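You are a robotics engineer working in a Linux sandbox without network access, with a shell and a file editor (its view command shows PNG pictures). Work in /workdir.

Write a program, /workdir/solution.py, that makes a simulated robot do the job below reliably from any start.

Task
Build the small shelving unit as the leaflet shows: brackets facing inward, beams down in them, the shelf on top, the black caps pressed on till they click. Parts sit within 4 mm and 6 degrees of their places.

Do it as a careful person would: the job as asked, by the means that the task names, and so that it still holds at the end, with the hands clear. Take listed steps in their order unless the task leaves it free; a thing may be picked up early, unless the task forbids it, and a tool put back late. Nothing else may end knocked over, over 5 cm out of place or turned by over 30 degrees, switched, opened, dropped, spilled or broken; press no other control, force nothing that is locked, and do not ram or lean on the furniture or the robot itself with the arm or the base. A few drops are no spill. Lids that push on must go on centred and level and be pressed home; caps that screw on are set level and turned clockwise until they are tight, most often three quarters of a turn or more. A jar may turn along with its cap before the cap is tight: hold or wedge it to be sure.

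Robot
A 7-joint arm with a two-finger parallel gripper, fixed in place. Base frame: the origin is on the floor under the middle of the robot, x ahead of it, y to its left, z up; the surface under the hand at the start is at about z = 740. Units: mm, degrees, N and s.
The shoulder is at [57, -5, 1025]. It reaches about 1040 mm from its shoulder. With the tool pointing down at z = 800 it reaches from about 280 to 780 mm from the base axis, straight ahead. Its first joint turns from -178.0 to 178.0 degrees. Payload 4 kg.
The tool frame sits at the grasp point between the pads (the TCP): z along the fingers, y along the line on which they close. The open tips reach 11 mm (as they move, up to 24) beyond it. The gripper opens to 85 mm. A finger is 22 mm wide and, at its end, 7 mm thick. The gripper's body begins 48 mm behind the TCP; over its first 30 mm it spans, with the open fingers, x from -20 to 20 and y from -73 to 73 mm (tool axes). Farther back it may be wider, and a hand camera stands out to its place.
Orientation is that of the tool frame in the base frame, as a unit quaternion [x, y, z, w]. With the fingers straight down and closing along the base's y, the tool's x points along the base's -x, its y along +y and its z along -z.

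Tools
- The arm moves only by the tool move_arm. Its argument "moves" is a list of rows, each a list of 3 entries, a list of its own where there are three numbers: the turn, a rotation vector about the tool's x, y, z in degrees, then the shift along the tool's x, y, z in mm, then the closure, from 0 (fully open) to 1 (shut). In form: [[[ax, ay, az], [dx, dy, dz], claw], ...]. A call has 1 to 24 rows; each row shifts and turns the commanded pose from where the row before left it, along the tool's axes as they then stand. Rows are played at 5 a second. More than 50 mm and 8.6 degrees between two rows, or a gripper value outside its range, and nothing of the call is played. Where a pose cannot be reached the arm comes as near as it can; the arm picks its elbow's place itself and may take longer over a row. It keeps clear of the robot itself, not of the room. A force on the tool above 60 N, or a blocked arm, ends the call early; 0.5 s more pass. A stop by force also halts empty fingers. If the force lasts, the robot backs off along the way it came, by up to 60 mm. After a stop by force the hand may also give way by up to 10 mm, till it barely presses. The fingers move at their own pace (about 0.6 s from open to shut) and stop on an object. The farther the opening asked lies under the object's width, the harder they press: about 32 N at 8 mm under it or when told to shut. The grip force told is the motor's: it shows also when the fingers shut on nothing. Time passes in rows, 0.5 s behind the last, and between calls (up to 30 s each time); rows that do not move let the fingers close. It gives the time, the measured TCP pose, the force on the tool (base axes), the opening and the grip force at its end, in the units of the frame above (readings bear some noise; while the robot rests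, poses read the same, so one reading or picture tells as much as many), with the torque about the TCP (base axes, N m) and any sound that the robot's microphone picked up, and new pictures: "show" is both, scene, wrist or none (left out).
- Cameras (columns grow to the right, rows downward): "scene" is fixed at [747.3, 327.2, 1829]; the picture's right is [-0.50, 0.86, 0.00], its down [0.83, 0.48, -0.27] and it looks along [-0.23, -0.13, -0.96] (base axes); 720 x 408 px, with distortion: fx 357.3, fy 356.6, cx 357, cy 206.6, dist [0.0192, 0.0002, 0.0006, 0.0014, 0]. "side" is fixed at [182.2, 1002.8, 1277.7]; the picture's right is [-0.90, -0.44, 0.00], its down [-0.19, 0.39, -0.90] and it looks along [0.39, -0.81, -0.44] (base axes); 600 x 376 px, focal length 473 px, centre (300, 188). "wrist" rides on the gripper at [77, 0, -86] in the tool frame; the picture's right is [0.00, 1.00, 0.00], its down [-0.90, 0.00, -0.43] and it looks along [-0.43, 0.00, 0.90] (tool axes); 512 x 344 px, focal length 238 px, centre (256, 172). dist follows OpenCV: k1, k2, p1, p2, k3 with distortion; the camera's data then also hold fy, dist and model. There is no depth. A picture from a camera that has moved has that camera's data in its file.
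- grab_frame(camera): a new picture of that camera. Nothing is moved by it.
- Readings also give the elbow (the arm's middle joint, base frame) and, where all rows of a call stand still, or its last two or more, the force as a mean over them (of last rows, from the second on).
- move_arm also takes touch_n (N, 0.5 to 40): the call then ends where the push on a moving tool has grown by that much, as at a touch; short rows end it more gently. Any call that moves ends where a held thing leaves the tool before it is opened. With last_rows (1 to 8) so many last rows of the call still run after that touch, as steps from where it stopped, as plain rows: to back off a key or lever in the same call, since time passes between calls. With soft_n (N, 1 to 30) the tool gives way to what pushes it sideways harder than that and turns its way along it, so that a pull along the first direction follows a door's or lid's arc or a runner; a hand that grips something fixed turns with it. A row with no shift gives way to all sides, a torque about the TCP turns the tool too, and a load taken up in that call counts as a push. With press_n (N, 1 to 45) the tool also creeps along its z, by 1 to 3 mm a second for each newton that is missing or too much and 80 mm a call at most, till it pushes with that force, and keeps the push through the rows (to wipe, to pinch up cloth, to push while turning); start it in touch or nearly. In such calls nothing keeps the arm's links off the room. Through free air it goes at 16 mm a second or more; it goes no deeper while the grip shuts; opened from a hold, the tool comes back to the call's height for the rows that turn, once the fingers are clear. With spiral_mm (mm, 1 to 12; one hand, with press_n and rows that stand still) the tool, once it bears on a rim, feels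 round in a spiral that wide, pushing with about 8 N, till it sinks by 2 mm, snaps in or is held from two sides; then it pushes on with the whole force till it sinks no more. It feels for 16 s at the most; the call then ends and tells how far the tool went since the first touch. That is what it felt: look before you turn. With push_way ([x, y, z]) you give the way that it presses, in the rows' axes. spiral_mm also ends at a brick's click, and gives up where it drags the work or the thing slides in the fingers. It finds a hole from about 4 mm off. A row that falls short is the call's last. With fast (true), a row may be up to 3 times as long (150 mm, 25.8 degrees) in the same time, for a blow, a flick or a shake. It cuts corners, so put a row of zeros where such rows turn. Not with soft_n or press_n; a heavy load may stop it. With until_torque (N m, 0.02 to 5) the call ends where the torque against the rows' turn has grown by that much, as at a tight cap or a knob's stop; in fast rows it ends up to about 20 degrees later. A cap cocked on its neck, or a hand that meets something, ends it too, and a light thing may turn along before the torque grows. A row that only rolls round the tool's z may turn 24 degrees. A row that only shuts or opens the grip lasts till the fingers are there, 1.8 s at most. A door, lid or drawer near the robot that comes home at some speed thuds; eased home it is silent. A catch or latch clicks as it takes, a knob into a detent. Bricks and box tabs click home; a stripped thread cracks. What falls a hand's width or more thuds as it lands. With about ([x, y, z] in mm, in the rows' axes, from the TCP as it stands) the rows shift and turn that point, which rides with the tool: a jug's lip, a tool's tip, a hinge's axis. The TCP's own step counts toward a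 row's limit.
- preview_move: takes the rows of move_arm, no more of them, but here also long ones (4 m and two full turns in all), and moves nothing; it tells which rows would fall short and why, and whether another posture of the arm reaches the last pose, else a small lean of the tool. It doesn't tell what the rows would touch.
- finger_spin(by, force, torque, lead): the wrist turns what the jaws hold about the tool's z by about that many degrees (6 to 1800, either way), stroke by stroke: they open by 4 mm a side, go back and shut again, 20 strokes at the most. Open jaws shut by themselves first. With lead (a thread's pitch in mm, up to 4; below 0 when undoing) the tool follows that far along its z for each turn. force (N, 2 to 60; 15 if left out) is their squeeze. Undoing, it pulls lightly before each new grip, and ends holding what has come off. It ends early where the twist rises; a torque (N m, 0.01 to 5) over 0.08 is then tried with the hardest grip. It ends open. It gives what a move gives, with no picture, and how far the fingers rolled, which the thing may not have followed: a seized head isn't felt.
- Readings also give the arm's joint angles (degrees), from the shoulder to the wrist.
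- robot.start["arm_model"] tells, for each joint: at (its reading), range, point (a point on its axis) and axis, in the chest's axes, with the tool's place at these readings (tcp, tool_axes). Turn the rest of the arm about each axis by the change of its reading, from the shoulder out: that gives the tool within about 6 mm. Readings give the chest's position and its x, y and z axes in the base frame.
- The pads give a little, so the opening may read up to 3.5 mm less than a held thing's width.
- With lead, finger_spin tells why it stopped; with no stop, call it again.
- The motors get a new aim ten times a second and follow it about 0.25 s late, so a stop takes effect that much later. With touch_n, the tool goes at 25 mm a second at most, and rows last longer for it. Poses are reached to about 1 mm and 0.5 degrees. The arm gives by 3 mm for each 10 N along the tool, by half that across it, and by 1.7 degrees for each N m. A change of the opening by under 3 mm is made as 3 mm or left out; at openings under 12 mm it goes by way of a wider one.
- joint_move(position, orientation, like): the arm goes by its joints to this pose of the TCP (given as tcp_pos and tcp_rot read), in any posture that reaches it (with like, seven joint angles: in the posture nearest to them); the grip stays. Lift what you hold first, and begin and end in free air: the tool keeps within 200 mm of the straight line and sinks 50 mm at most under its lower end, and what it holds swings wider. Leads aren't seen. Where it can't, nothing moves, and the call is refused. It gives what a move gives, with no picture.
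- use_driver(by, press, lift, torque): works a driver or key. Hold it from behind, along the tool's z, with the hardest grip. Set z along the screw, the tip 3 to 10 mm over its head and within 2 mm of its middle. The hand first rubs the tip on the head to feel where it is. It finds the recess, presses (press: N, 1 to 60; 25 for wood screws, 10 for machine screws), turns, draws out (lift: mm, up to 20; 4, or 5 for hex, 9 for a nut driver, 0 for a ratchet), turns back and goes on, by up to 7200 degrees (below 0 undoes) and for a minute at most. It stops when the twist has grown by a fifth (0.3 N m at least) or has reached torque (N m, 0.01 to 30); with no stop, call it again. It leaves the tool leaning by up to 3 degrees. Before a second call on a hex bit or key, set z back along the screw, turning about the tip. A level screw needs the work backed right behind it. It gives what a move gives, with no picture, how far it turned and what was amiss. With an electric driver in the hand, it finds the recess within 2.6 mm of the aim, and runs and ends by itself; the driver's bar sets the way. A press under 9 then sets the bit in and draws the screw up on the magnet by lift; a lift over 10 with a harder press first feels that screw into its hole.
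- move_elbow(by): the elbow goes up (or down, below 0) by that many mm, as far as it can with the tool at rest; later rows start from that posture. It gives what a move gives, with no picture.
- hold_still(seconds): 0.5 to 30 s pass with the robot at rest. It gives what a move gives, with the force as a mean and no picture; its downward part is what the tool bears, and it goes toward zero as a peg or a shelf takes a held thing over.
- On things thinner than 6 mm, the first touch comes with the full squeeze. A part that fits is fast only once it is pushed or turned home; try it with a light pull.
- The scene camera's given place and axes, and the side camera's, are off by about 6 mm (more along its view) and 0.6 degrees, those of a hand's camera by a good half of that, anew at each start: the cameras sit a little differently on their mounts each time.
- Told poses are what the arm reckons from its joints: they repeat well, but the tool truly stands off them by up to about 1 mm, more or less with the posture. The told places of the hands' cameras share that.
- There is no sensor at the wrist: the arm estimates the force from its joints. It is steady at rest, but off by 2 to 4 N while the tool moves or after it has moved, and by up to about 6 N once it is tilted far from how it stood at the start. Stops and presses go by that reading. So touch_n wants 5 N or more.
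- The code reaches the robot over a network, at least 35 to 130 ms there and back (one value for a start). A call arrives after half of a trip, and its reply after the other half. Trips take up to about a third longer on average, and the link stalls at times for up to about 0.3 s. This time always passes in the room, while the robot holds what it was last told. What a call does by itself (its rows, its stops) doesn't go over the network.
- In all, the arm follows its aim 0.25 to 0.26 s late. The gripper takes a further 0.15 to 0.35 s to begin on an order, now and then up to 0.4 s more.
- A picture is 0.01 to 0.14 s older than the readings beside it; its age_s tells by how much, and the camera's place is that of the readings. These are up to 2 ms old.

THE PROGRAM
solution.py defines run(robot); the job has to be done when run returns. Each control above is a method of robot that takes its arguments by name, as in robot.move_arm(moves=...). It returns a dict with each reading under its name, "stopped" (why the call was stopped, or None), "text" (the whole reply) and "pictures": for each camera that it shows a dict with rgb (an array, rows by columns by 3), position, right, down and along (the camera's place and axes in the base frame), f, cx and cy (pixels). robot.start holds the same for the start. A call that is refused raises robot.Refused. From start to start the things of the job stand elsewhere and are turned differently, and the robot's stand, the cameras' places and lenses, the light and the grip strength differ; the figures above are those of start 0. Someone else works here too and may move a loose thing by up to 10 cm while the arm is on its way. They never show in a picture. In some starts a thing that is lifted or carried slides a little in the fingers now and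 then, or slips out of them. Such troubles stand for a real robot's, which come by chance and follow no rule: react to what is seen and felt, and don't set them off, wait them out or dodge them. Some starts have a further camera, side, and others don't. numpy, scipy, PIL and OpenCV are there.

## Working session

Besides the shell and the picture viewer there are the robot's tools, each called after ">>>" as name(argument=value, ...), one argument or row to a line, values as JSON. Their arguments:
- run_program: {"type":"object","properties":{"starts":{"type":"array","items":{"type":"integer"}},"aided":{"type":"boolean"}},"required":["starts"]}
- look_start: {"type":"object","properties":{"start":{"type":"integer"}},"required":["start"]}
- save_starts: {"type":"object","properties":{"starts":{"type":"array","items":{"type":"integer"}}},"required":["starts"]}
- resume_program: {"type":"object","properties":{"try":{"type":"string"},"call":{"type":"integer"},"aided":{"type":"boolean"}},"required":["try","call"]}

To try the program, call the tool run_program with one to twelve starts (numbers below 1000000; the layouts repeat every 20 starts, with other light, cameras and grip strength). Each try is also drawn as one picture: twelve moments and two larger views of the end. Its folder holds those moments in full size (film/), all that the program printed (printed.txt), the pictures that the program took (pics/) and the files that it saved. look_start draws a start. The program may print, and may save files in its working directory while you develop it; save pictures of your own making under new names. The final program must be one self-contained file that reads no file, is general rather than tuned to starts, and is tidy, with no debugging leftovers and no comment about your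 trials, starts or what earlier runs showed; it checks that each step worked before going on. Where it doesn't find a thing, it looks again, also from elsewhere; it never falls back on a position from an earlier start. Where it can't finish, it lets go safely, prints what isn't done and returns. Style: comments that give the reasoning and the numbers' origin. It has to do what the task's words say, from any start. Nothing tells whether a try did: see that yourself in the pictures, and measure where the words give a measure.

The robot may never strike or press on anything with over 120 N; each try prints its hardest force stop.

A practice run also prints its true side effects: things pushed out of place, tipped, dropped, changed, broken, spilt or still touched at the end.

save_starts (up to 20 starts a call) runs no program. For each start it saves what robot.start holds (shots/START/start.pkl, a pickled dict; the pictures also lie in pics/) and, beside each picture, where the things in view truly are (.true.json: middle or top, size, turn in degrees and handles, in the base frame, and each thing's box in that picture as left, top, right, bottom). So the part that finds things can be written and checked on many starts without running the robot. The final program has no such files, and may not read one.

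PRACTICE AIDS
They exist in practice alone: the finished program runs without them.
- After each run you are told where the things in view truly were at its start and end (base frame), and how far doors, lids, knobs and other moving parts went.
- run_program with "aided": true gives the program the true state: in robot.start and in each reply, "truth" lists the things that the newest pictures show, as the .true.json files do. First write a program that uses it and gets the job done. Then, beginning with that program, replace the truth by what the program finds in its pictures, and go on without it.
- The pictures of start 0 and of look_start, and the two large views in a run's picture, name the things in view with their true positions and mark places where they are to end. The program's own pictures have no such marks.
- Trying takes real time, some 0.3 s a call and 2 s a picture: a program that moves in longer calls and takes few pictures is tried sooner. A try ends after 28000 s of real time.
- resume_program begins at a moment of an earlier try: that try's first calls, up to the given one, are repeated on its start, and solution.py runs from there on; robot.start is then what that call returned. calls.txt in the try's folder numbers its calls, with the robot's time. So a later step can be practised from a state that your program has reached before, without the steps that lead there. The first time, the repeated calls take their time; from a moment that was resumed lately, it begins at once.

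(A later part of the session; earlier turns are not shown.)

```bash
cd /workdir; wc src/*; cat src/40_pilot.py src/60_plan.py
```

```text
   273   1731  12474 src/10_geometry.py
   212   1395  10815 src/20_arm.py
   298   2126  17268 src/30_sight.py
   177   1178   9863 src/40_pilot.py
   160   1116   8602 src/50_search.py
   285   2234  17327 src/60_plan.py
   230   1638  13220 src/70_lookout.py
   266   1478  13092 src/80_work.py
  1901  12896 102661 total
# ---------------------------------------------------------------- the bench and the ways over it

class Bench:
    """What is known to be on the table."""

    def __init__(self, board_pose):
        self.lay_out(board_pose)

    def lay_out(self, board_pose):
        """Starts over with the kit as it is delivered: nothing built, and posts to be expected in their holders."""
        self.base, self.board = Thing('base', BASE, board_pose, 'steel'), Thing('board', BOARD, board_pose)
        self.table, self.keep_out = Thing('table', TABLE, board_pose), Thing('wall', KEEP_OUT, board_pose)
        self.loose = [PARTS['post'].at(board_pose @ turned(-90 * Z, (x, y, POST_LENGTH / 2))) for x, y in HOLDERS]
        self.built = {}  # by their place

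    def forget(self, part):
        self.loose = [other for other in self.loose if other is not part]
        self.built = {place: other for place, other in self.built.items() if other is not part}

    def furniture(self):
        return [self.table, self.board, Thing('fixtures', FIXTURES, self.board.pose, 'black'), self.base]

    def things(self, *without):
        return [thing for thing in self.furniture() + list(self.built.values()) + self.loose if thing not in without]

    def solids(self, *without):
        return Solids(self.things(*without))

    def obstacles(self, *without):
        return Solids(self.things(*without) + [self.keep_out])


class NoWay(Trouble):
    """No way to a pose was found; the arm has not moved."""


def dense(path):
    """A path as a stack of poses, close enough together for nothing to slip through between them."""
    return np.array(path[:1] + [step for start, end in zip(path, path[1:]) for step in line(start, end, 12, 4)])


class Pilot:
    """Takes the hand, with what it holds, from one pose in free air to another, and to viewpoints."""

    BERTH = 18.  # kept from all things on the way: room for errors of some mm and for a part that slides
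    SWING_BERTH = 60.  # a move by the joints may sink 50 mm under the way that is expected

    def __init__(self, robot, bench):
        self.robot, self.bench = robot, bench
        self.arm, self.kinematics = Arm(robot), Kinematics(robot.start)
        self.camera = Camera(robot.start['pictures']['wrist'], self.arm.pose)
        self.held = None  # the part in the hand, with its pose in the tool frame as last seen
        self.grasp = None  # that pose as the pads hold it, free of the errors of any one picture

    def clearance(self, tools, obstacles, enough=BERTH, opening=0.):
        centres, radii = hand_balls(max(self.arm.width, FULL_OPENING * (1 - self.arm.closure), opening))
        if self.held:
            points = apply(self.held.pose, np.r_[self.held.shape.corners, self.held.shape.skin[::5]])
            centres, radii = np.r_[centres, points], np.r_[radii, np.zeros(len(points))]
        return obstacles.clearance(apply(tools, centres), radii, enough)

    def _rise(self, tool, height, obstacles):
        """The way up from a pose to a height, as far as it is free.  It is straight, except where the joints run
        out or things are near: there the tool steps aside, backs off along its fingers or comes upright."""
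        way, least = [tool], min(self.clearance(tool, obstacles) - 2, 3)
        while way[-1][2, 3] < height:
            up = shifted(way[-1], 30 * Z)
            back = -up[:3, 2]
            upright = pose(up[:3, 3], spin(unit(np.cross(back, Z)) * min(lean(back), 8)) @ up[:3, :3])
            asides = [0 * X, 20 * X, -20 * X, 20 * Y, -20 * Y, 30 * back * [1, 1, 0] / max(back[2], .5)]
            options = []
            for at in (shifted(at, aside) for at in (up, upright) for aside in asides):
                room = self.clearance(dense([way[-1], at]), obstacles)
                if room.min() > least:
                    want = self.BERTH - room[-1] + max(10 - self.kinematics.ease(at[None])[0], 0)
                    options.append((want + 2 * (at != up).any(), at))
                    if not want:
                        break
            if not options:
                break
            way.append(min(options, key=lambda option: option[0])[1])
        return way

    def rise(self, height):
        self.arm.follow(self._rise(self.arm.aim, height, self.bench.obstacles())[1:])

    def _posture(self, path):
        """(Least joint margin along a path, joint angles at its start) with the elbow at its best."""
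        options = []
        for swivel in (0, -20, 20, -40, 40):
            joints = self.kinematics.postures(path[0][None], swivel)[0]
            options.append((min(self.kinematics.track(joints, path)[1], 20) - abs(swivel) / 12, joints))
        return max(options, key=lambda option: option[0])

    def _swing_over(self, up, down, onward, obstacles):
        """Rises, crosses by the joints and comes down, if there is a free way for that.  Tells whether there was."""
        arm, kinematics = self.arm, self.kinematics
        first, spare = kinematics.track(arm.joints, up)
        margin, last = self._posture(down + onward)
        stops = np.linspace(first, last, 31)
        swept = [kinematics.forward(joints)[0] for joints in stops[:-1]] + down[:1]
        if spare < min(kinematics.margin(arm.joints), 0) - 2 or margin < -1 \
                or self.clearance(np.array(swept), obstacles, self.SWING_BERTH).min() < self.SWING_BERTH:
            return False
        arm.follow(up[1:])
        # The robot may refuse a long swing, so that is split; a leg that it still refuses is played as rows.
        leg = 30 // (1 + int(abs(last - first).max() / 125))
        for end in range(leg, 31, leg):
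            if not arm.swing(swept[end], stops[end]):
                arm.follow(swept[end - leg + 1:end + 1])
        arm.follow(down[1:])
        return True

    def _crossings(self, goal, obstacles):
        """(Way up from where the hand is, way down to the goal), from low to high."""
        rises = [self.arm.aim], [goal]
        for height in [0, *np.arange(max(self.arm.aim[2, 3], goal[2, 3]) - 15, TABLE_HEIGHT + 480, 30)]:
            for rise in rises:
                rise += self._rise(rise[-1], height, obstacles)[1:]
            yield rises[0][:], rises[1][::-1]

    def go(self, goal, then=()):
        """Goes to the goal by the lowest free way, arriving in a posture that allows the poses that follow."""
        arm, obstacles = self.arm, self.bench.obstacles()
        onward = [step for first, second in zip([goal, *then], then) for step in line(first, second)]
        # The present posture is kept if it is nearly as good as the best one.
        wanted = min(np.clip(self._posture([goal] + onward)[0] - 3, 0, 10), self.kinematics.margin(arm.joints) - 1)
        for up, down in self._crossings(goal, obstacles):
            if self.clearance(dense([up[-1], down[0]]), obstacles).min() >= self.BERTH:
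                path = up[1:] + line(up[-1], down[0]) + down[1:]
                last, margin = self.kinematics.track(arm.joints, path + onward)
                if margin > wanted and abs(last[2]) < 50:  # the elbow drifts aside on straight ways; it is to stay up
                    arm.follow(path)
                    return
            if self._swing_over(up, down, onward, obstacles):
                return
        raise NoWay('no free way')

    def picture(self):
        self.arm.rest()  # the picture is older than its pose, so the arm must have settled
        return View(self.camera, self.robot.grab_frame(camera='wrist')['pictures']['wrist'], self.arm.width)

    def look(self, points, distance, earlier=(), without=(), floor=0., yaws=range(-150, 151, 30), facing=Z):
        """A picture of these points from about that far and from the side they are `facing`, where most of them
        show and no earlier view stood.  The hand stays over `floor`; `without` holds the things looked at."""
        camera, middle = self.camera, points.mean(0)
        # The middle goes where the picture is free of the fingers: 37 px over its centre.
        sight_line = camera.mount[:3, :3] @ unit(camera.ray(camera.centre - [0, 37]))
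        options = list(itertools.product(yaws, range(-15, 46, 15) if facing is Z else range(-45, 76, 15),
                                         (1, 1.25, 1.6, 2)))
        axes = np.array([tool_axes(heading(middle) + yaw, tilt) for yaw, tilt, _ in options])
        scales, directions = np.array(options)[:, 2], axes @ sight_line
        eyes = middle - directions * distance * scales[:, None]
        tools = np.array([pose(eye - turn @ camera.mount[:3, 3], turn) for eye, turn in zip(eyes, axes)])
        usable = (self.kinematics.ease(tools) > 8) & (tools[:, 2, 3] > floor) \
            & (self.clearance(tools, self.bench.obstacles(), 30., FULL_OPENING) >= 30)
        novelty = .05 + ramp(-directions @ facing, .2, .75)
        for view in earlier:  # views 35 degrees apart tell depth well enough
            angles = np.degrees(np.arccos(np.clip(directions @ unit(middle - view.eye[:3, 3]), -1, 1)))
            novelty *= .15 + .85 * ramp(angles, 0, 35)
        solids, sight, scores = self.bench.solids(*without), camera.open_sight(FULL_OPENING), np.zeros(len(tools))
        for n in np.flatnonzero(usable):
            shown = camera.free(sight, camera.project(apply(inverse(tools[n] @ camera.mount), points)))
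            shown &= ~solids.hide(eyes[n], points)
            way, turn = apart(self.arm.aim, tools[n])
            scores[n] = shown.mean() * novelty[n] / scales[n] / (1 + way / 3000 + turn / 900)
        for n in np.argsort(-scores)[:6]:
            if scores[n] > 0:
                try:
                    self.go(tools[n])
                    self.arm.set_opening(FULL_OPENING)
                    return self.picture()
                except NoWay:
                    pass
        raise Trouble('no viewpoint')


# ---------------------------------------------------------------- planning how to hold a part

def unit_places():
    """Where the parts belong, in the base's frame and in the leaflet's order: {(kind, number): pose}."""
    post_top = PLATE_THICKNESS + POST_LENGTH
    beam_floor = PLATE_THICKNESS + BRACKET_FLOOR
    places = {}
    for n, (x, y) in enumerate(CORNERS):  # the brackets' bisector, 45 degrees in a post's frame, points inward
        places['post', n] = turned((heading([-x, -y]) - 45) * Z, (x * SOCKET_X, y * SOCKET_Y, post_top - POST_LENGTH / 2))
    for n, side in enumerate((1, -1)):
        places['long beam', n] = turned(90 * Z, (side * SOCKET_X, 0, beam_floor + BEAM_HEIGHT / 2))
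    for n, side in enumerate((1, -1)):
        places['short beam', n] = pose((0, side * SOCKET_Y, beam_floor + BEAM_HEIGHT / 2))
    places['shelf', 0] = pose((0, 0, beam_floor + BEAM_HEIGHT))
    for n, (x, y) in enumerate(CORNERS):  # a cap is half as deep as it is high
        places['cap', n] = pose((x * SOCKET_X, y * SOCKET_Y, post_top))
    return places


PLACES = unit_places()
_HALF_TURNS = [turned(180 * axis) for axis in (0 * X, X, Y, Z)]
# The turns that leave a part as it was.
SYMMETRIES = {'post': [np.eye(4)], 'long beam': _HALF_TURNS, 'short beam': _HALF_TURNS, 'shelf': _HALF_TURNS[::3],
              'cap': [turned(yaw * Z) for yaw in range(0, 360, 90)]}
# The sides that a part can be set down with on top, by how many quarter turns it then still needs.
# A flat beam goes by way of standing on end, since fingers cannot get under it to roll it.
_BEAM_SIDES = [[Z, -Z], [X, -X], [Y, -Y]]
SIDES_UP = {'post': [[Z]], 'long beam': _BEAM_SIDES, 'short beam': _BEAM_SIDES, 'shelf': [[Z]],
            'cap': [[Z], [X, -X, Y, -Y], [-Z]]}
# How far over its place a part first meets the unit: the socket's rim, or the posts' tops.
_OVER_BRACKET = POST_LENGTH - BRACKET_FLOOR
ENTRIES = {'post': SOCKET_TOP - PLATE_THICKNESS, 'long beam': _OVER_BRACKET, 'short beam': _OVER_BRACKET,
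           'shelf': _OVER_BRACKET - BEAM_HEIGHT + 5, 'cap': CAP_HEIGHT / 2}
HOVER = 20.  # over the entry or the ground, for the last look
APPROACH = 55.  # along the fingers, before a grip and after letting go
LIFT = 40.
ELBOW_ROOM = Shape([block(0, 0, 105, 153, 0, 180)], 200)  # the finished unit, and 30 mm more for the hand


class Grips:
    """Ways to hold a part across one axis of one of its boxes: tool poses in the part's frame, and their costs.
    The fingertips reach `depths` past an anchor, from all round in steps of 15 degrees."""

    def __init__(self, name, axis, anchors, depths, sideways=(0,), box=0, least_area=100):
        part = PARTS[name]
        low, high = part.shape.boxes[box]
        self.width = (high - low) @ axis
        tip = tip_reach(self.width)
        across = np.c_[np.cross(axis, np.roll(axis, 1)), axis, np.roll(axis, 1)]
        poses = np.array([pose(anchor, across @ spin(angle * Y) @ spin(flip * Z)) @ pose((side, 0, depth - tip))
                          for anchor, depth, side, angle, flip
                          in itertools.product(anchors, depths, sideways, range(0, 360, 15), (0, 180))])
        pad = apply(poses, [(x, 0, tip - back) for x in range(-10, 11, 2) for back in np.arange(.5, 37)])
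        touching = ((pad > low) & (pad < high)).all(2)
        areas = 2. * touching.sum(1)
        centres, radii = hand_balls(self.width + 7)
        clear = np.min([Solids([part]).clearance(apply(poses @ pose(-back * Z), centres), radii)
                        for back in (0, 15, 30)], axis=0)
        keep = (areas > least_area) & (clear > 3)
        self.poses, self.areas = poses[keep], areas[keep]
        self.middles = (pad * touching[..., None]).sum(1)[keep] / touching.sum(1)[keep, None]
        # The end of a part that reaches over 80 mm toward the camera is out of the picture; one near it fills it.
        overhang = ((part.shape.corners - self.poses[:, None, :3, 3]) * self.poses[:, None, :3, 0]).sum(2).max(1)
        crowding = 70 - Solids([part]).clearance(apply(self.poses, CAMERA_PLACE[None]), 0., 70.)
        self.costs = 400 / np.minimum(self.areas, 400) + np.maximum(overhang - 80, 0) / 15 + crowding / 20

    def levers(self, axes):
        """The level distance from the grip to the part's middle, for the part (or a stack) turned so."""
        return np.linalg.norm((self.middles @ np.swapaxes(axes, -1, -2))[..., :2], axis=-1)


@functools.cache
def grips_of(name):
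    if name == 'post':
        return [Grips(name, axis, [z * Z for z in (70, 62, 54, 0, -15, -35)], (10, 5, 0)) for axis in (X, Y)]
    if name == 'shelf':
        return [Grips(name, Y, [(x, 0, 17) for x in (-15, 0, 15)], (9, 5), box=1)]
    if name == 'cap':
        return [Grips(name, axis, [0 * X], (10, 8, 5.5, 3, 0, -3), (-5, 0, 5)) for axis in (X, Y)]
    anchors = [x * X for x in ((0, -21, 21, -42, 42, -65, 65) if name == 'long beam' else (0, -14, 14, -32, 32))]
    return [Grips(name, Y, anchors, (8, 4, 0, -4)), Grips(name, Z, anchors, depths_to(4.8, 5))]


def depths_to(level, count):
    """The depths that bring the fingertips' lower corner to that level under the anchor, at the first few leans."""
    return [(level - 11 * math.sin(angle)) / math.cos(angle) for angle in np.radians(15 * np.arange(count))]


@functools.cache
def straddles_of(name):
    """Ways to set the open fingers around the 3 mm of a flat beam that stand over the board, if it lies beside it.
    That is too little to lift it by, but enough to push it."""
    anchors = [x * X for x in (0, -15, 15, -30, 30)]
    return [Grips(name, Z, anchors, depths_to(-3.2, 4), least_area=3)] if 'beam' in name else []


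# A move takes a part to its target, which is in the unit if there is a place; without a release, it only pushes.
Move = collections.namedtuple('Move', 'cost grip width opening release target place')


def distinct(moves):
    """The first of the moves to each target."""
    firsts = {}
    for move in moves:
        firsts.setdefault(tuple(move.target.round(2).flat), move)
    return list(firsts.values())


class Planner:
    """Finds the next move for a part: to a place in the unit, or else to a spot from which that is easier."""

    # (how much wider than the part the fingers open, room beside them, cost)
    OPENINGS = ((22, 4, 0), (14, 3, .4), (8, 1.5, 1.5))

    def __init__(self, bench, kinematics):
        self.bench, self.kinematics = bench, kinematics
        self.tried = []  # the tool's poses in earlier moves; if one of these is wanted again, it has failed before

    def _reach_cost(self, tools, lift):
        """Leaning is the worse the more; so is coming close to a joint's limit at or over these poses."""
        ease = np.min([self.kinematics.ease(at) for at in (tools, tools @ pose(-APPROACH * Z), shifted(tools, lift * Z))],
                      axis=0)
        repeats = sum((abs(tools - tool) < [.3, .3, .3, 6]).all((1, 2)) for tool in self.tried)
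        return np.where(ease > 5, (lean(-tools[:, :3, 2]) / 35) ** 2 + np.maximum(16 - ease, 0) / 6 + 2 * repeats, np.inf)

    def _room(self, tools, width, lift, obstacles):
        """The opening with which the fingers can come and go at each pose, and its cost."""
        def free(ways, opening, margin):
            # Raising the hand by the margin asks for that much room beside the fingers, and none under them.
            centres, radii = hand_balls(opening)
            return obstacles.clearance(apply(shifted(np.array(ways), margin * Z), centres), radii, 5.).min(0) >= margin

        openings, costs = np.zeros(len(tools)), np.full(len(tools), np.inf)
        left = np.flatnonzero(free([shifted(tools, height * Z) for height in np.linspace(0, lift, 4)], width, 1.5))
        for extra, margin, cost in self.OPENINGS:
            if len(left):
                fits = free([tools[left] @ pose(-back * Z) for back in np.linspace(0, APPROACH, 4)], width + extra, margin)
                openings[left[fits]], costs[left[fits]] = width + extra, cost
                left = left[~fits]
        return openings, costs + .8 * ~free([shifted(tools, -2 * Z)], width, .01)

    def _picks(self, part, grips, obstacles):
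        """The grips that can be had where the part lies: (their numbers, openings, costs)."""
        tools = part.pose @ grips.poses
        numbers = np.flatnonzero(lean(-tools[:, :3, 2]) < 63)
        if not len(numbers):
            return numbers, np.zeros(0), np.zeros(0)
        tools = tools[numbers]
        openings, costs = self._room(tools, grips.width, LIFT, obstacles)
        costs += self._reach_cost(tools, LIFT) / 2 + (grips.costs + grips.levers(part.pose[:3, :3]) / 30)[numbers]
        best = np.argsort(costs)[:min(np.isfinite(costs).sum(), 120)]
        return numbers[best], openings[best], costs[best]

    def moves(self, part, targets, lift, steepest, obstacles):
        """Moves of a part to targets, given as (pose, cost, place or None); the cheapest come first."""
        moves = []
        poses, target_costs = np.array([target[0] for target in targets]), np.array([target[1] for target in targets])
        for grips in grips_of(part.name) if targets else ():
            numbers, openings, costs = self._picks(part, grips, obstacles)
            tools = poses[:, None] @ grips.poses[numbers]
            t, g = np.nonzero(lean(-tools[..., :3, 2]) < steepest)
            if not len(t):
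                continue
            totals = costs[g] + target_costs[t] + grips.levers(poses[:, :3, :3])[t, numbers[g]] / 30 \
                + self._reach_cost(tools[t, g], lift)
            order = np.argsort(totals)[:np.isfinite(totals).sum()]
            found = len(moves)
            for first in range(0, min(len(order), 1200), 100):
                batch = order[first:first + 100]
                releases, extras = self._room(tools[t[batch], g[batch]], grips.width, lift, obstacles)
                moves += [Move(totals[n] + extra, grips.poses[numbers[g[n]]], grips.width, openings[g[n]], release,
                               poses[t[n]], targets[t[n]][2])
                          for n, release, extra in zip(batch, releases, extras) if np.isfinite(extra)]
                if len(moves) > found + 20:
                    break
        return sorted(moves, key=lambda move: move.cost)

    def spots(self, part, sides_up):
        """Targets for setting a part down, flat on the board or the table, with room around and well within reach."""
        bench = self.bench
        things = Solids(bench.things(part)[2:] + [bench.keep_out, Thing('unit', ELBOW_ROOM, bench.base.pose)])
        grid = np.array([(x, y, 0) for x in range(-115, 270, 23) for y in range(-480, 481, 30)], float)
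        places = apply(bench.board.pose, grid)
        room = things.clearance(places[:, None] + 15 * Z, 0., 110.)
        costs = (110 - room) / 40 + (abs(np.linalg.norm(places[:, :2], axis=1) - 540) / 130) ** 2 \
            + np.linalg.norm(places - part.pose[:3, 3], axis=1) / 500
        turns = [spin(yaw * Z) @ frame_along(up)[:, [1, 2, 0]].T for up in sides_up for yaw in range(0, 360, 30)]
        outlines = np.array([np.r_[part.shape.corners, part.shape.skin[::7]] @ turn.T for turn in turns])
        targets, taken = [], []
        for n in np.argsort(costs):
            if len(taken) == 8:
                break
            if room[n] < 28 or any(np.linalg.norm(grid[n] - other) < 60 for other in taken):
                continue
            beyond = (abs(outlines[..., :2] + grid[n, :2]) - BOARD.boxes[0, 1, :2]).max(2)
            on_board = beyond.max(1) < -6
            on_table = beyond.min(1) > 28
            middles = grid[n] + np.outer(np.where(on_board, 0, -BOARD_THICKNESS) - outlines[..., 2].min(1), Z)
            clear = things.clearance(apply(bench.board.pose, outlines + middles[:, None]), 0.) > 14
            usable = np.flatnonzero((on_board | on_table) & clear)
            targets += [(bench.board.pose @ pose(middles[k], turns[k]), costs[n], None) for k in usable]
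            taken += [grid[n]] * (len(usable) > 0)
        return targets

    def _to_unit(self, part, steepest, obstacles):
        targets = [(self.bench.base.pose @ at @ symmetry, .3 * place[1], place) for place, at in PLACES.items()
                   if place[0] == part.name and place not in self.bench.built for symmetry in SYMMETRIES[part.name]]
        return self.moves(part, targets, ENTRIES[part.name] + HOVER, steepest, obstacles)

    def _carry(self, part, spots, obstacles):
        """The best move to one of the spots, given level by level, from which the part gets a level further."""
        for level, targets in enumerate(spots):
            for move in distinct(self.moves(part, targets, HOVER, 78, obstacles))[:8]:
                resting = part.at(move.target)
                if self.moves(resting, spots[level - 1], HOVER, 78, obstacles) if level \
                        else self._to_unit(resting, 33, obstacles):
                    return move
        return None

    def _pushes(self, part, obstacles):
        """Moves that push a part aside with one of the open fingers; the cheapest come first."""
        moves = []
        for grips in straddles_of(part.name):
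            for (number, opening, cost), distance in itertools.product(zip(*self._picks(part, grips, obstacles)),
                                                                       (-22, 22, -45, 45)):
                grip = grips.poses[number] @ pose((tip_reach(grips.width) - tip_reach(opening)) * Z)  # open, they are shorter
                tool, (centres, radii) = part.pose @ grip, hand_balls(opening)
                shift = distance * unit(tool[:3, 1] * [1, 1, 0])
                # All is taken 2 mm higher, so that the ground is no obstacle.
                way = np.array([pose(shift * share + 2 * Z) for share in (.3, .6, .9, 1.2, 1.5)])
                if min(obstacles.clearance(apply(way @ tool, centres), radii).min(),
                       obstacles.clearance(apply(way @ part.pose, part.shape.skin), 0.).min()) > 1:
                    cost += abs(distance) / 45 + self._reach_cost(way[-1:] @ tool, LIFT)[0]
                    target = landed(part, shifted(part.pose, shift), obstacles)
                    moves.append(Move(cost, grip, grips.width, opening, None, target, None))
        return sorted((move for move in moves if np.isfinite(move.cost)), key=lambda move: move.cost)

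    def _next(self, part, afresh, obstacles):
        # The tilt of a tipped cap is seen to some 5 degrees only, and it shifts as the fingers close.
        unsure = afresh or (part.name == 'cap' and lean(part.pose[:3, 2]) > 5)
        direct = self._to_unit(part, 33, obstacles)
        if direct and not unsure:
            return direct[0]
        spots = [self.spots(part, sides) for sides in SIDES_UP[part.name]]
        move = self._carry(part, spots, obstacles) or next(iter(direct or self._to_unit(part, 63, obstacles)), None)
        if move:
            return move
        pushes = distinct(self._pushes(part, obstacles))
        promising = (move for move in pushes if self._carry(part.at(move.target), spots, obstacles))
        return next(itertools.chain(promising, pushes), None)

    def plan(self, part, afresh=False):
        """The next move.  With `afresh` the part is first set down, for a better grip than the last one."""
        move = self._next(part, afresh, self.bench.obstacles(part))
        if not move:
            raise Trouble(f'no grip on the {part.name} can be reached')
        self.tried += [part.pose @ move.grip, move.target @ move.grip]
        return move

    def shut_in(self, part):
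        """Whether the steps before a part's own would make it much harder to take from where it lies."""
        def cheapest(obstacles):
            return min(self._picks(part, grips, obstacles)[2].min(initial=99) for grips in grips_of(part.name))

        earlier = list(itertools.takewhile(lambda name: name != part.name, PARTS))
        things = [thing for thing in self.bench.things(part) if thing.name not in earlier] + [self.bench.keep_out]
        unit_then = [PARTS[name].at(self.bench.base.pose @ at) for (name, _), at in PLACES.items() if name in earlier]
        return cheapest(Solids(things + unit_then)) > cheapest(Solids(things)) + 1.5

    def still_free(self, target, held, width):
        """Whether the closed fingers have room when the part is brought to its target as it is now held."""
        centres, radii = hand_balls(width)
        return self.bench.obstacles().clearance(apply(target @ inverse(held.pose), centres), radii) > -1

    def parkings(self, held, width, origin):
        """Moves that set down the part as it is held, best first: on a free spot, or else where it came from."""
        targets = [target for sides in SIDES_UP[held.name] for target in self.spots(held.at(origin), sides)]
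        poses = np.array([origin] + [target[0] for target in targets])
        tools = poses @ inverse(held.pose)
        releases, costs = self._room(tools, width, HOVER, self.bench.obstacles())
        costs += self._reach_cost(tools, HOVER) + ([10] + [target[1] for target in targets])
        return [Move(costs[n], inverse(held.pose), width, width, max(releases[n], width + 8), poses[n], None)
                for n in np.argsort(costs, kind='stable')[:10]]
```

```bash
cd /workdir; cat src/70_lookout.py src/80_work.py
```

```text
# ---------------------------------------------------------------- keeping track of things

HIGH = TABLE_HEIGHT + 245  # the hand passes 55 mm over the tallest thing there can be, a capped post
LOW = TABLE_HEIGHT + 65  # ... and over whatever lies flat


def outline(thing):
    return apply(thing.pose, thing.shape.corners[:8])


def worst_gap(shape, first, second):
    """How far a shape's corners lie apart between two poses, at the most."""
    return np.linalg.norm(apply(first, shape.corners[:8]) - apply(second, shape.corners[:8]), axis=1).max()


def hollowness(cap, side, view, others):
    """How deep a dark band a view shows across the cap's face toward `side` z; None if it shows too little of it.
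    The open face's inner walls make one of over .35 (in the logarithm); a closed face has none over .16."""
    middle = apply(cap.pose, side * CAP_HEIGHT / 2 * Z)
    slant = unit(view.eye[:3, 3] - middle) @ cap.pose[:3, 2] * side
    steps = np.linspace(-10.5, 10.5, 43)
    grid = np.stack(np.broadcast_arrays(steps[:, None], steps, side * CAP_HEIGHT / 2), -1)
    points = apply(cap.pose, grid.reshape(-1, 3))
    pixels = view.pixels(points)
    shown = view.camera.free(view.sight, pixels) & ~others.hide(view.eye[:3, 3], points)
    if slant < .5 or shown.mean() < .9:
        return None
    patch = np.log(sample(view.rgb.mean(2, dtype=np.float32), pixels.reshape(43, 43, 2)) + 10)
    profiles = ndimage.gaussian_filter1d([patch[:, 9:-9].mean(1), patch[9:-9].mean(0)], .8)
    brims = np.minimum(np.maximum.accumulate(profiles, 1), np.maximum.accumulate(profiles[:, ::-1], 1)[:, ::-1])
    return (brims - profiles).max(1).mean()


class Lookout:
    """Keeps the bench's record of things true, by looking."""

    # The board's thirds, and what lies around them: (x, y) of their middles.
    NEAR = [(0, -300), (0, 0), (0, 300)]
    FAR = [(220, -330), (220, -50), (-120, -460), (-120, 0), (-120, 420)]

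    def __init__(self, robot, pilot):
        self.robot, self.pilot, self.bench = robot, pilot, pilot.bench
        self.overviews = collections.defaultdict(list)  # by zone

    def locate_base(self):
        """Finds the base from the board's rough place, and calibrates the camera on it."""
        pilot, bench = self.pilot, self.bench
        for yaw in (0, 60, -60, 120, -120):
            view = pilot.look(outline(bench.base), 330, without=[bench.base], floor=HIGH, yaws=[yaw])
            # The scene camera tells the place to some 20 mm; a fit finds home from about 10.
            base, share = max((fit(bench.base.at(shifted(bench.base.pose, (x, y, 0))), [view], None,
                                   trust([20, 20, 3, .3, .3, 5]), (9, 6, 4, 3))
                               for x, y in itertools.product(range(-30, 31, 15), repeat=2)), key=lambda entry: entry[1])
            if share > .58:
                break
            bench.lay_out(find_board([self.robot.grab_frame(camera=name)['pictures'][name]
                                      for name in ('scene', 'wrist')])[0])
        else:
            raise Trouble('the base was not found')
        bench.lay_out(base.pose)
        views = [view]
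        for yaws in ((-90, -120), (90, 120), (-30, -60), (30, 60)):
            views.append(pilot.look(outline(bench.base), 330, views, [bench.base], HIGH, yaws))
        bench.lay_out(calibrate(bench.base, views, bench.solids(bench.base))[0].pose)
        balance_colours(bench.base, views)
        self.overviews[0, 0] = views[:]
        # From far, a shift of the camera looks much like a turn; near views tell the two apart.
        middle = apply(bench.base.pose, 85 * Z)
        for yaw in (120, 40, -40, -120):
            pilot.go(pose(middle, tool_axes(heading(middle) + yaw)))
            views.append(pilot.picture())
        bench.lay_out(calibrate(bench.base, views, bench.solids(bench.base))[0].pose)

    def missing(self, name):
        known = [thing for thing in self.bench.things() if thing.name == name]
        return sum(place[0] == name for place in PLACES) - len(known)

    def survey(self, zones, views=()):
        """Looks for the parts whose whereabouts are not known, each time from new viewpoints."""
        views = list(views)
        for zone in zones:
            points = apply(self.bench.board.pose, [(zone[0] + x, zone[1] + y, 20)
                                                   for x in (-180, -60, 60, 180) for y in (-150, 0, 150)])
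            earlier = self.overviews[zone]
            for _ in range(3):
                earlier.append(self.pilot.look(points, 380, earlier[-4:], floor=HIGH))
            views += earlier[-3:]
        for name in ('post', 'shelf', 'long beam', 'short beam', 'cap'):  # large ones first, as they hide the others
            if self.missing(name):
                find_parts(name, self.missing(name), views, self.bench)

    def inspect(self, part):
        """Takes a close look at a part from two sides and updates its pose.  Returns the views."""
        for _ in range(3):
            views, before = [], part.pose
            for _ in range(2):
                distance = {'cap': 150, 'short beam': 170}.get(part.name, 200)
                views.append(self.pilot.look(outline(part), distance, views, [part], LOW))
            longest = before[:3, np.argmax(np.diff(part.shape.boxes[0], axis=0))]
            found, score = best_fit(part, [before] + guesses(part.name, before[:3, 3], longest), views,
                                    self.bench.solids(part))
            if score < .3:
                self.bench.forget(part)
                raise Trouble(f'the {part.name} is not where it was')
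            part.pose = found.pose
            if apart(before, part.pose)[0] < 12:  # else it may be partly out of these views
                break
        if part.name == 'cap':
            part.pose = part.pose @ turned(180 * X * (part.pose[:3, 2] @ before[:3, 2] < 0))  # till seen otherwise
            self._tell_sides(part, views)
        return views

    def _tell_sides(self, cap, views):
        """A cap's outline is the same either way up, so its faces have to tell where it is open."""
        others, vote = self.bench.solids(cap), 0
        for side in (1, -1, 1, 0):
            seen = [(face, hollowness(cap, face, view, others)) for view in views for face in (1, -1)]
            vote = sum(face * np.clip(value - .26, -.2, .2) for face, value in seen if value is not None)
            if abs(vote) > .15 or not side:
                break
            outward = cap.pose[:3, 2] * (np.sign(cap.pose[2, 2]) if abs(cap.pose[2, 2]) > .4 else side)
            views.append(self.pilot.look(outline(cap), 150, views, [cap], LOW, facing=unit(outward + .3 * Z)))
        if vote > 0:
            cap.pose = cap.pose @ turned(180 * X)

    def confirm(self, part, views):
        """Refines a part's pose with a last, near view; trouble if that does not show it there any more."""
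        others = self.bench.solids(part)
        found = fit(part, views, others, trust([3, 3, 3, 4, 4, 4]), FINE, resting=True)[0]
        borne_out, shown = Edges(views[-1], found, 2, others).support()
        if shown > 15 and borne_out < .2 * shown:
            raise Trouble(f'the {part.name} has moved')
        flat, tilt = levelled(found.pose)
        part.pose = landed(part, flat, others) if tilt < 3 and levelled(part.pose)[1] < .5 else found.pose

    def see_held(self, view, just_taken=False):
        """Updates how the part sits in the hand.  One view tells little about depth, so the part is taken to sit
        as before, or to have slid straight down; other ways are tried only if these fit badly."""
        pilot, held, others = self.pilot, self.pilot.held, self.bench.solids()
        down = unit(view.tool[2, :3] * [-1, 0, -1])
        plumb = pose(axes=np.c_[np.cross(Y, down), Y, down])  # the tool's frame, turned between the pads to z down
        before = inverse(plumb) @ pilot.grasp
        room = max(headroom(held, view.tool @ pilot.grasp, others), 0)

        def tried(shift, turn, leeway):
            """(Score, pose, motion between the pads) of a fit from that motion, with that leeway in it."""
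            start = view.tool @ plumb @ turned(turn * Y, shift) @ before
            prior = trust([*leeway[:3], .15, leeway[3], .2], inverse(before))
            found, share = fit(Thing(held.name, held.shape, start), [view], others, prior, FINE)  # no tint in the shade
            now = inverse(view.tool) @ found.pose
            motion = difference(np.eye(4), inverse(plumb) @ now @ inverse(before)) * [1, 1, 1, 0, 1, 0]
            sunk = (view.tool @ (pilot.grasp - now))[2, 3] > room + 2.5
            return 0 if sunk else share - min(.008 * np.linalg.norm(motion), .1), now, motion

        def best(entries):
            return max(entries, key=lambda entry: entry[0])

        if just_taken:  # as the camera sees it, the middle between the pads is up to a mm to one side
            found = best([tried(side * Y, 0, (.6, .4, .6, .5)) for side in (0, -.6, .6, -1.2, 1.2)])
            steady = None
        else:
            steady = best([tried(side * Y, 0, (.25, .3, .25, .15)) for side in (0, -.5, .5)])
            slid = [tried(sink * Z, 0, (.25, .3, 4, .15)) for sink in (0, 3, 6, 9, 12)]
            found = best([steady] + [entry for entry in slid if entry[2][2] > 1.5])
            if found[0] < .45:
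                starts = itertools.product((-6, 0, 6), range(-4, 41, 6), (-24, -12, -5, 0, 5, 12, 24))
                other = best([tried((across, 0, sink), turn, (2, .3, 3, 5)) for across, sink, turn in starts])
                found = other if other[0] > found[0] + .15 else found
            if found[0] < .15:
                raise Trouble(f'the {held.name} does not show in the hand')
        held.pose = found[1]
        pilot.grasp = plumb @ twist(found[2] * (np.eye(6)[1] if found is steady else 1)) @ before

    def seat(self, place, view):
        """A place's true pose, from what the view shows of the base or of the posts that are to carry the part."""
        bench, held = self.bench, self.pilot.held

        def refit(thing, prior):
            others = Solids(bench.things(thing) + ([held.at(view.tool @ held.pose)] if held else []))
            return fit(thing, [view], others, prior, FINE)[0].pose

        if place[0] == 'post':
            foot = PLACES[place][:3, 3] * [1, 1, 0]
            socket = refit(Thing('socket', SOCKET, bench.base.pose @ pose(foot)), trust([1, 1, .4, .1, .1, .3]))
            return socket @ pose(-foot) @ PLACES[place]
        nominal = bench.base.pose @ PLACES[place]
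        reach = PARTS[place[0]].shape.boxes[0, 1, :2] + POST_WIDTH
        planned, seen = [], []
        for n in range(4):
            point = apply(inverse(nominal) @ bench.base.pose @ PLACES['post', n], 0 * Z)
            if (abs(point[:2]) < reach).all():  # a post has play in its socket, and sways about its foot
                post = refit(bench.built['post', n], trust([1, 1, .5, .6, .6, 2], pose(-POST_LENGTH / 2 * Z)))
                planned.append(point[0] + 1j * point[1])
                seen.append(apply(inverse(nominal) @ post, -point[2] * Z)[:2] @ [1, 1j])
        planned, seen = np.array(planned), np.array(seen)
        turn = np.angle(((seen - seen.mean()) * planned.conj()).sum(), deg=True) if len(seen) > 1 else 0
        return nominal @ turned(turn * Z, (seen.mean().real, seen.mean().imag, 0))

    def in_place(self, place, at):
        """Whether a part at this pose sits in its place, to three quarters of the 4 mm and 6 degrees allowed."""
        nominal = self.bench.base.pose @ PLACES[place]
        gaps = [apart(nominal @ symmetry, at) for symmetry in SYMMETRIES[place[0]]]
        return any(distance < 3 and angle < 4.5 for distance, angle in gaps)

    def check(self, place, views):
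        """Makes sure that a part sits in its place.  If the views leave doubt, it is inspected."""
        part = self.bench.built[place]
        others = self.bench.solids(part)
        found, share = fit(part, views, others, trust([2, 2, 2, 2, 2, 2]), (6, 4, 2.5, 2))
        if share > .3 and self.in_place(place, found.pose):
            return
        self.inspect(part)
        if not self.in_place(place, part.pose):
            self.bench.loose.append(self.bench.built.pop(place))
            raise Trouble(f'the {part.name} is not in its place')

    def audit(self):
        """Checks all that is built, in views from around the unit."""
        points = apply(self.bench.base.pose, [(x * (SOCKET_X + 12), y * (SOCKET_Y + 12), z)
                                              for x, y in CORNERS for z in (115, 175)])
        views = []
        for side in (X, Y, -X, -Y):
            views.append(self.pilot.look(points, 260, views, self.bench.built.values(), HIGH, facing=unit(side + .6 * Z)))
        for place, part in reversed(list(self.bench.built.items())):
            # The shelf hides the long beams, but it could not lie in its place without them.
            covered = any(thing.name == 'shelf' and thing.pose[2, 3] > part.pose[2, 3] for thing in self.bench.things())
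            if not (part.name == 'long beam' and covered):
                self.check(place, views)


# ---------------------------------------------------------------- the work

TOUCH = 7.  # N; the force reading is off by up to 4 N while the tool moves
OFFSETS = (0 * X, 0 * X, .8 * Y, -.8 * Y, .8 * X, -.8 * X)  # from a place as it is seen, try by try


def way_in(name):
    """The poses, relative to its place, through which a part is let down from over its entry.
    Beams and shelf have half a mm of play between the posts, and the shelf's lips one around the beams.
    So one end goes in first with 2.5 mm to spare and is then moved over, to make room for the other."""
    def one_end_first(axis, half, rim, depth, away):
        tilt = math.degrees((depth + 4) / (2 * half)) * np.cross(Z, axis)
        return [turned(tilt * share, axis * aside * away + height * Z) for share, aside, height in (
            (1, 2.5, rim + depth / 2 + 6), (1, 2.5, rim + 2 - depth / 2), (1, -1.5, rim + 2 - depth / 2),
            (0, -1.5, rim - depth), (0, 0, rim - depth))]

    if name == 'shelf':
        return one_end_first(Y, 100, ENTRIES[name] - 2, 7, -1) + one_end_first(X, 70, 5, 3.5, 1)
    if 'beam' in name:
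        return one_end_first(X, PARTS[name].shape.boxes[0, 1, 0], ENTRIES[name], 5, -1)
    return []


class Builder:
    """Moves the parts, one at a time."""

    def __init__(self, robot):
        self.bench = Bench(find_board([robot.start['pictures']['scene']])[0])
        self.pilot = Pilot(robot, self.bench)
        self.arm, self.lookout = self.pilot.arm, Lookout(robot, self.pilot)
        self.planner = Planner(self.bench, self.pilot.kinematics)
        self.origin = None  # where the held part was taken from
        self.setbacks = collections.Counter()  # by part and by place

    def _corrected(self, view):
        """The tool stands some tenths of a mm off its aim.  Gives the aim that brings it to a pose near this view's."""
        shift, turn = self.arm.aim[:3, 3] - view.tool[:3, 3], view.tool[:3, :3].T @ self.arm.aim[:3, :3]
        return lambda tool: shifted(tool, shift) @ pose(axes=turn)

    def _approach(self, part, move, views):
        """Brings the open fingers before the part and takes a last look.  Gives the aim for any pose of the tool."""
        tool = part.pose @ move.grip
        self.arm.set_opening(move.opening)
        self.pilot.go(tool @ pose(-APPROACH * Z), then=[tool, shifted(tool, LIFT * Z)])
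        views = views + [self.pilot.picture()]
        self.lookout.confirm(part, views)
        aim = self._corrected(views[-1])
        self.arm.move(aim(part.pose @ move.grip @ pose(-(APPROACH - 10) * Z)))
        return aim

    def push(self, part, move, views):
        """Slides a part aside.  The fingertip is to pass within a mm of the ground, so it feels for that first."""
        arm, shift = self.arm, move.target[:3, 3] - part.pose[:3, 3]
        aim = self._approach(part, move, views)
        goal = aim(part.pose @ move.grip)
        arm.move(goal, shifted(goal, -4 * Z), step=4, touch=TOUCH)
        arm.move(shifted(arm.aim, (aim(arm.pose)[2, 3] + .4 - arm.aim[2, 3]) * Z), pressing=True)
        start, slack = arm.aim, unit(shift) * (move.opening - move.width) / 2
        arm.move(shifted(start, shift + slack), step=4, touch=15)
        part.pose = shifted(part.pose, (arm.aim - start)[:3, 3] - slack)
        free = shifted(arm.aim, 2 * Z - slack)
        arm.move(free, free @ pose(-APPROACH * Z), step=20)

    def take(self, part, move, views):
        """Grips a part and lifts it."""
        pilot, arm = self.pilot, self.arm
        aim = self._approach(part, move, views)
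        tool = part.pose @ move.grip
        arm.move(aim(tool), step=5, touch=TOUCH + 1)
        reached = apart(tool, arm.pose)[0] < 3
        if reached:
            arm.fingers(0)
        if not reached or abs(arm.width - move.width) > 3.5:
            self._let_go(move.opening)
            raise Trouble(f'the fingers did not get hold of the {part.name}')
        self.bench.forget(part)
        # The pads centre the part and square it; only its place and turn between them are kept from before.
        pilot.grasp = twist(difference(arm.pose, tool) * [1, 0, 1, 0, 1, 0]) @ inverse(move.grip)
        pilot.held, self.origin, part.pose = part, part.pose, pilot.grasp
        self.lookout.see_held(pilot.picture(), just_taken=True)
        if arm.move(shifted(arm.aim, LIFT * Z), step=10, touch=25):
            self._lower(move.opening)
            raise Trouble(f'the {part.name} is stuck')
        self.lookout.see_held(pilot.picture())

    def _line_up(self, move, height, offset):
        """Brings the held part over its target by eye.  Gives the target, and the aim for any pose of the part."""
        held, target = self.pilot.held, move.target
        for _ in range(4):
            view = self.pilot.picture()
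            self.lookout.see_held(view)
            if move.place:
                nominal = self.bench.base.pose @ PLACES[move.place]
                target = self.lookout.seat(move.place, view) @ pose(offset) @ inverse(nominal) @ move.target
            if not self.planner.still_free(target, held, move.width):
                raise Trouble(f'the {held.name} has slid too far in the fingers')
            corrected, hover = self._corrected(view), shifted(target, height * Z)
            if worst_gap(held.shape, view.tool @ held.pose, hover) < 1.5:
                break
            self.arm.move(corrected(hover @ inverse(held.pose)))
        return target, lambda at, grip=inverse(held.pose): corrected(at @ grip)

    def _let_go(self, opening):
        arm = self.arm
        arm.move(shifted(arm.aim, max(arm.pose[2, 3] - arm.aim[2, 3], 0) * Z), pressing=True)
        arm.fingers(opening)
        self.pilot.held = None
        arm.move(arm.aim @ pose(-APPROACH * Z), step=20)

    def _hover(self, move, height):
        tool = move.target @ inverse(self.pilot.held.pose)
        self.pilot.go(shifted(tool, height * Z), then=[tool, tool @ pose(-APPROACH * Z)])

    def _lower(self, opening):
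        """Lets the held part straight down and go.  That is done by touch, so it works even if it cannot be made out."""
        arm, part = self.arm, self.pilot.held
        depth = min(headroom(part, arm.pose @ part.pose, self.bench.solids()), arm.pose[2, 3] - TABLE_HEIGHT)
        arm.move(shifted(arm.aim, -(depth + 1.5) * Z), step=3, touch=TOUCH)
        if arm.width > 4:
            part.pose = arm.pose @ part.pose
            self.bench.loose.append(part)
        self._let_go(opening)

    def set_down(self, move):
        self._hover(move, HOVER)
        with contextlib.suppress(Trouble):
            self._line_up(move, HOVER, 0 * X)
        self._lower(move.release)

    def fit_in(self, move):
        """Lets the held part down into its place.  If it meets a rim, it is tried again a little to one side."""
        pilot, arm, part = self.pilot, self.arm, self.pilot.held
        height, clicks = ENTRIES[part.name] + HOVER, arm.clicks
        symmetry = inverse(self.bench.base.pose @ PLACES[move.place]) @ move.target
        self._hover(move, height)
        # A long part that lands on one end turns between the pads, and has to be taken anew.
        for _ in range(1 if way_in(part.name) else 5):
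            offset = OFFSETS[self.setbacks[move.place] % len(OFFSETS)]
            target, aim = self._line_up(move, height, offset)
            steps = [pose((ENTRIES[part.name] + 12) * Z)] + way_in(part.name)
            # The arm cuts corners, so it stays at each of them for a row.
            path = [aim(target @ inverse(symmetry) @ step @ symmetry) for step in steps for _ in range(2)]
            arm.move(*path, aim(shifted(target, -8 * Z)), step=4, touch=TOUCH)
            self.lookout.see_held(pilot.picture())
            if self._height_over(target) < (5.5 if part.name == 'cap' else 4):
                break
            self.setbacks[move.place] += 1
            arm.move(shifted(arm.aim, (height - self._height_over(target)) * Z), step=8, touch=20)
        else:
            raise Trouble(f'the {part.name} does not go in')
        if part.name == 'cap':
            self._press_home(clicks, 26)  # the pads hold about 28 N
        part.pose = target
        self.bench.built[move.place] = part
        self._let_go(move.release)
        if part.name == 'cap' and arm.clicks == clicks:
            self._press_from_above(move.place)
        self.lookout.check(move.place, [pilot.picture()])

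    def _height_over(self, target):
        return (self.arm.pose @ self.pilot.held.pose)[2, 3] - target[2, 3]

    def _press_home(self, clicks, most):
        """Pushes down by about 3 N a step till there are more than these clicks, or the force is that high."""
        arm = self.arm
        for _ in range(14):
            if arm.clicks > clicks or arm.force[2] > most:
                break
            arm.move(shifted(arm.aim, -2.5 * Z), pressing=True)
        arm.move(shifted(arm.aim, (arm.pose[2, 3] - arm.aim[2, 3]) * Z), pressing=True)

    def _press_from_above(self, place):
        """Presses a cap home with the tips of the shut fingers."""
        arm, cap = self.arm, self.bench.built[place]
        start, clicks = arm.aim, arm.clicks
        arm.fingers(0)
        tips = corners([[-11, -7, tip_reach(0)], [11, 7, tip_reach(0)]]) @ start[:3, :3].T
        lowest = tips[tips[:, 2] < tips[:, 2].min() + 1].mean(0)
        contact = pose(apply(cap.pose, CAP_HEIGHT / 2 * Z) - lowest, start[:3, :3])
        arm.move(shifted(contact, 20 * Z))
        arm.move(shifted(contact, -6 * Z), step=3, touch=TOUCH)
        self._press_home(clicks, 38)
        arm.move(shifted(contact, 20 * Z), start)
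        arm.fingers(FULL_OPENING)
        if arm.clicks == clicks:
            self.bench.loose.append(self.bench.built.pop(place))
            raise Trouble('the cap did not click')

    def handle(self, part, afresh=False):
        """Puts a part in, by way of as many stops as it needs.  With `afresh`, it is only moved to a free spot."""
        for _ in range(6):
            views = self.lookout.inspect(part)
            move = self.planner.plan(part, afresh)
            if not move.release:
                self.push(part, move, views)
                continue
            self.take(part, move, views)
            if move.place:
                return self.fit_in(move)
            self.set_down(move)
            if afresh:
                return None
        raise Trouble(f'the {part.name} does not come to lie as it should')

    def free_hand(self):
        """Puts down whatever is still held, and rises clear of the work."""
        arm, pilot = self.arm, self.pilot
        if pilot.held and arm.width > 4:
            for move in self.planner.parkings(pilot.held, arm.width, self.origin):
                with contextlib.suppress(NoWay):
                    self.set_down(move)
                    break
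            else:
                self._lower(arm.width + 10)
        pilot.held = None
        pilot.rise(HIGH + 20)

    def open_places(self):
        return [place for place in PLACES if place not in self.bench.built]

    def step(self):
        """Does the next thing in the leaflet's order."""
        bench, lookout, name = self.bench, self.lookout, self.open_places()[0][0]
        for zones in (lookout.NEAR, lookout.NEAR + lookout.FAR):
            if lookout.missing(name):
                lookout.survey(zones)
        shut_in = [part for part in bench.loose if not bench.built and not self.setbacks[part] and self.planner.shut_in(part)]
        parts = shut_in or [part for part in bench.loose if part.name == name]
        if not parts:
            raise Trouble(f'no {name} was found')
        part = min(parts, key=lambda part: (self.setbacks[part], apart(part.pose, bench.base.pose)[0]))
        self.setbacks[part] += 1
        if self.setbacks[part] > 4:  # it may have been seen wrongly, or be no part at all
            bench.forget(part)
            return
        self.handle(part, afresh=bool(shut_in))

    def build(self):
        self.lookout.locate_base()
        self.lookout.survey(self.lookout.NEAR[::2], self.lookout.overviews[0, 0])
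        troubles, shaken = 0, False
        while troubles < 15:
            try:
                if shaken:
                    self.free_hand()
                    if self.bench.built:
                        self.lookout.audit()
                    shaken = False
                if not self.open_places():
                    self.lookout.audit()
                    return
                self.step()
            except Trouble as trouble:
                print(f'Trying anew: {trouble}.')
                troubles, shaken = troubles + 1, True


def run(robot):
    builder = Builder(robot)
    for stage in (builder.build, builder.free_hand):
        try:
            stage()
        except Trouble as trouble:
            print(f'Stopped: {trouble}.')
    left = collections.Counter(name for name, _ in builder.open_places())
    print('Not done: ' + ', '.join(f'{count} x {name}' for name, count in left.items()) if left else 'The unit is built.')
```

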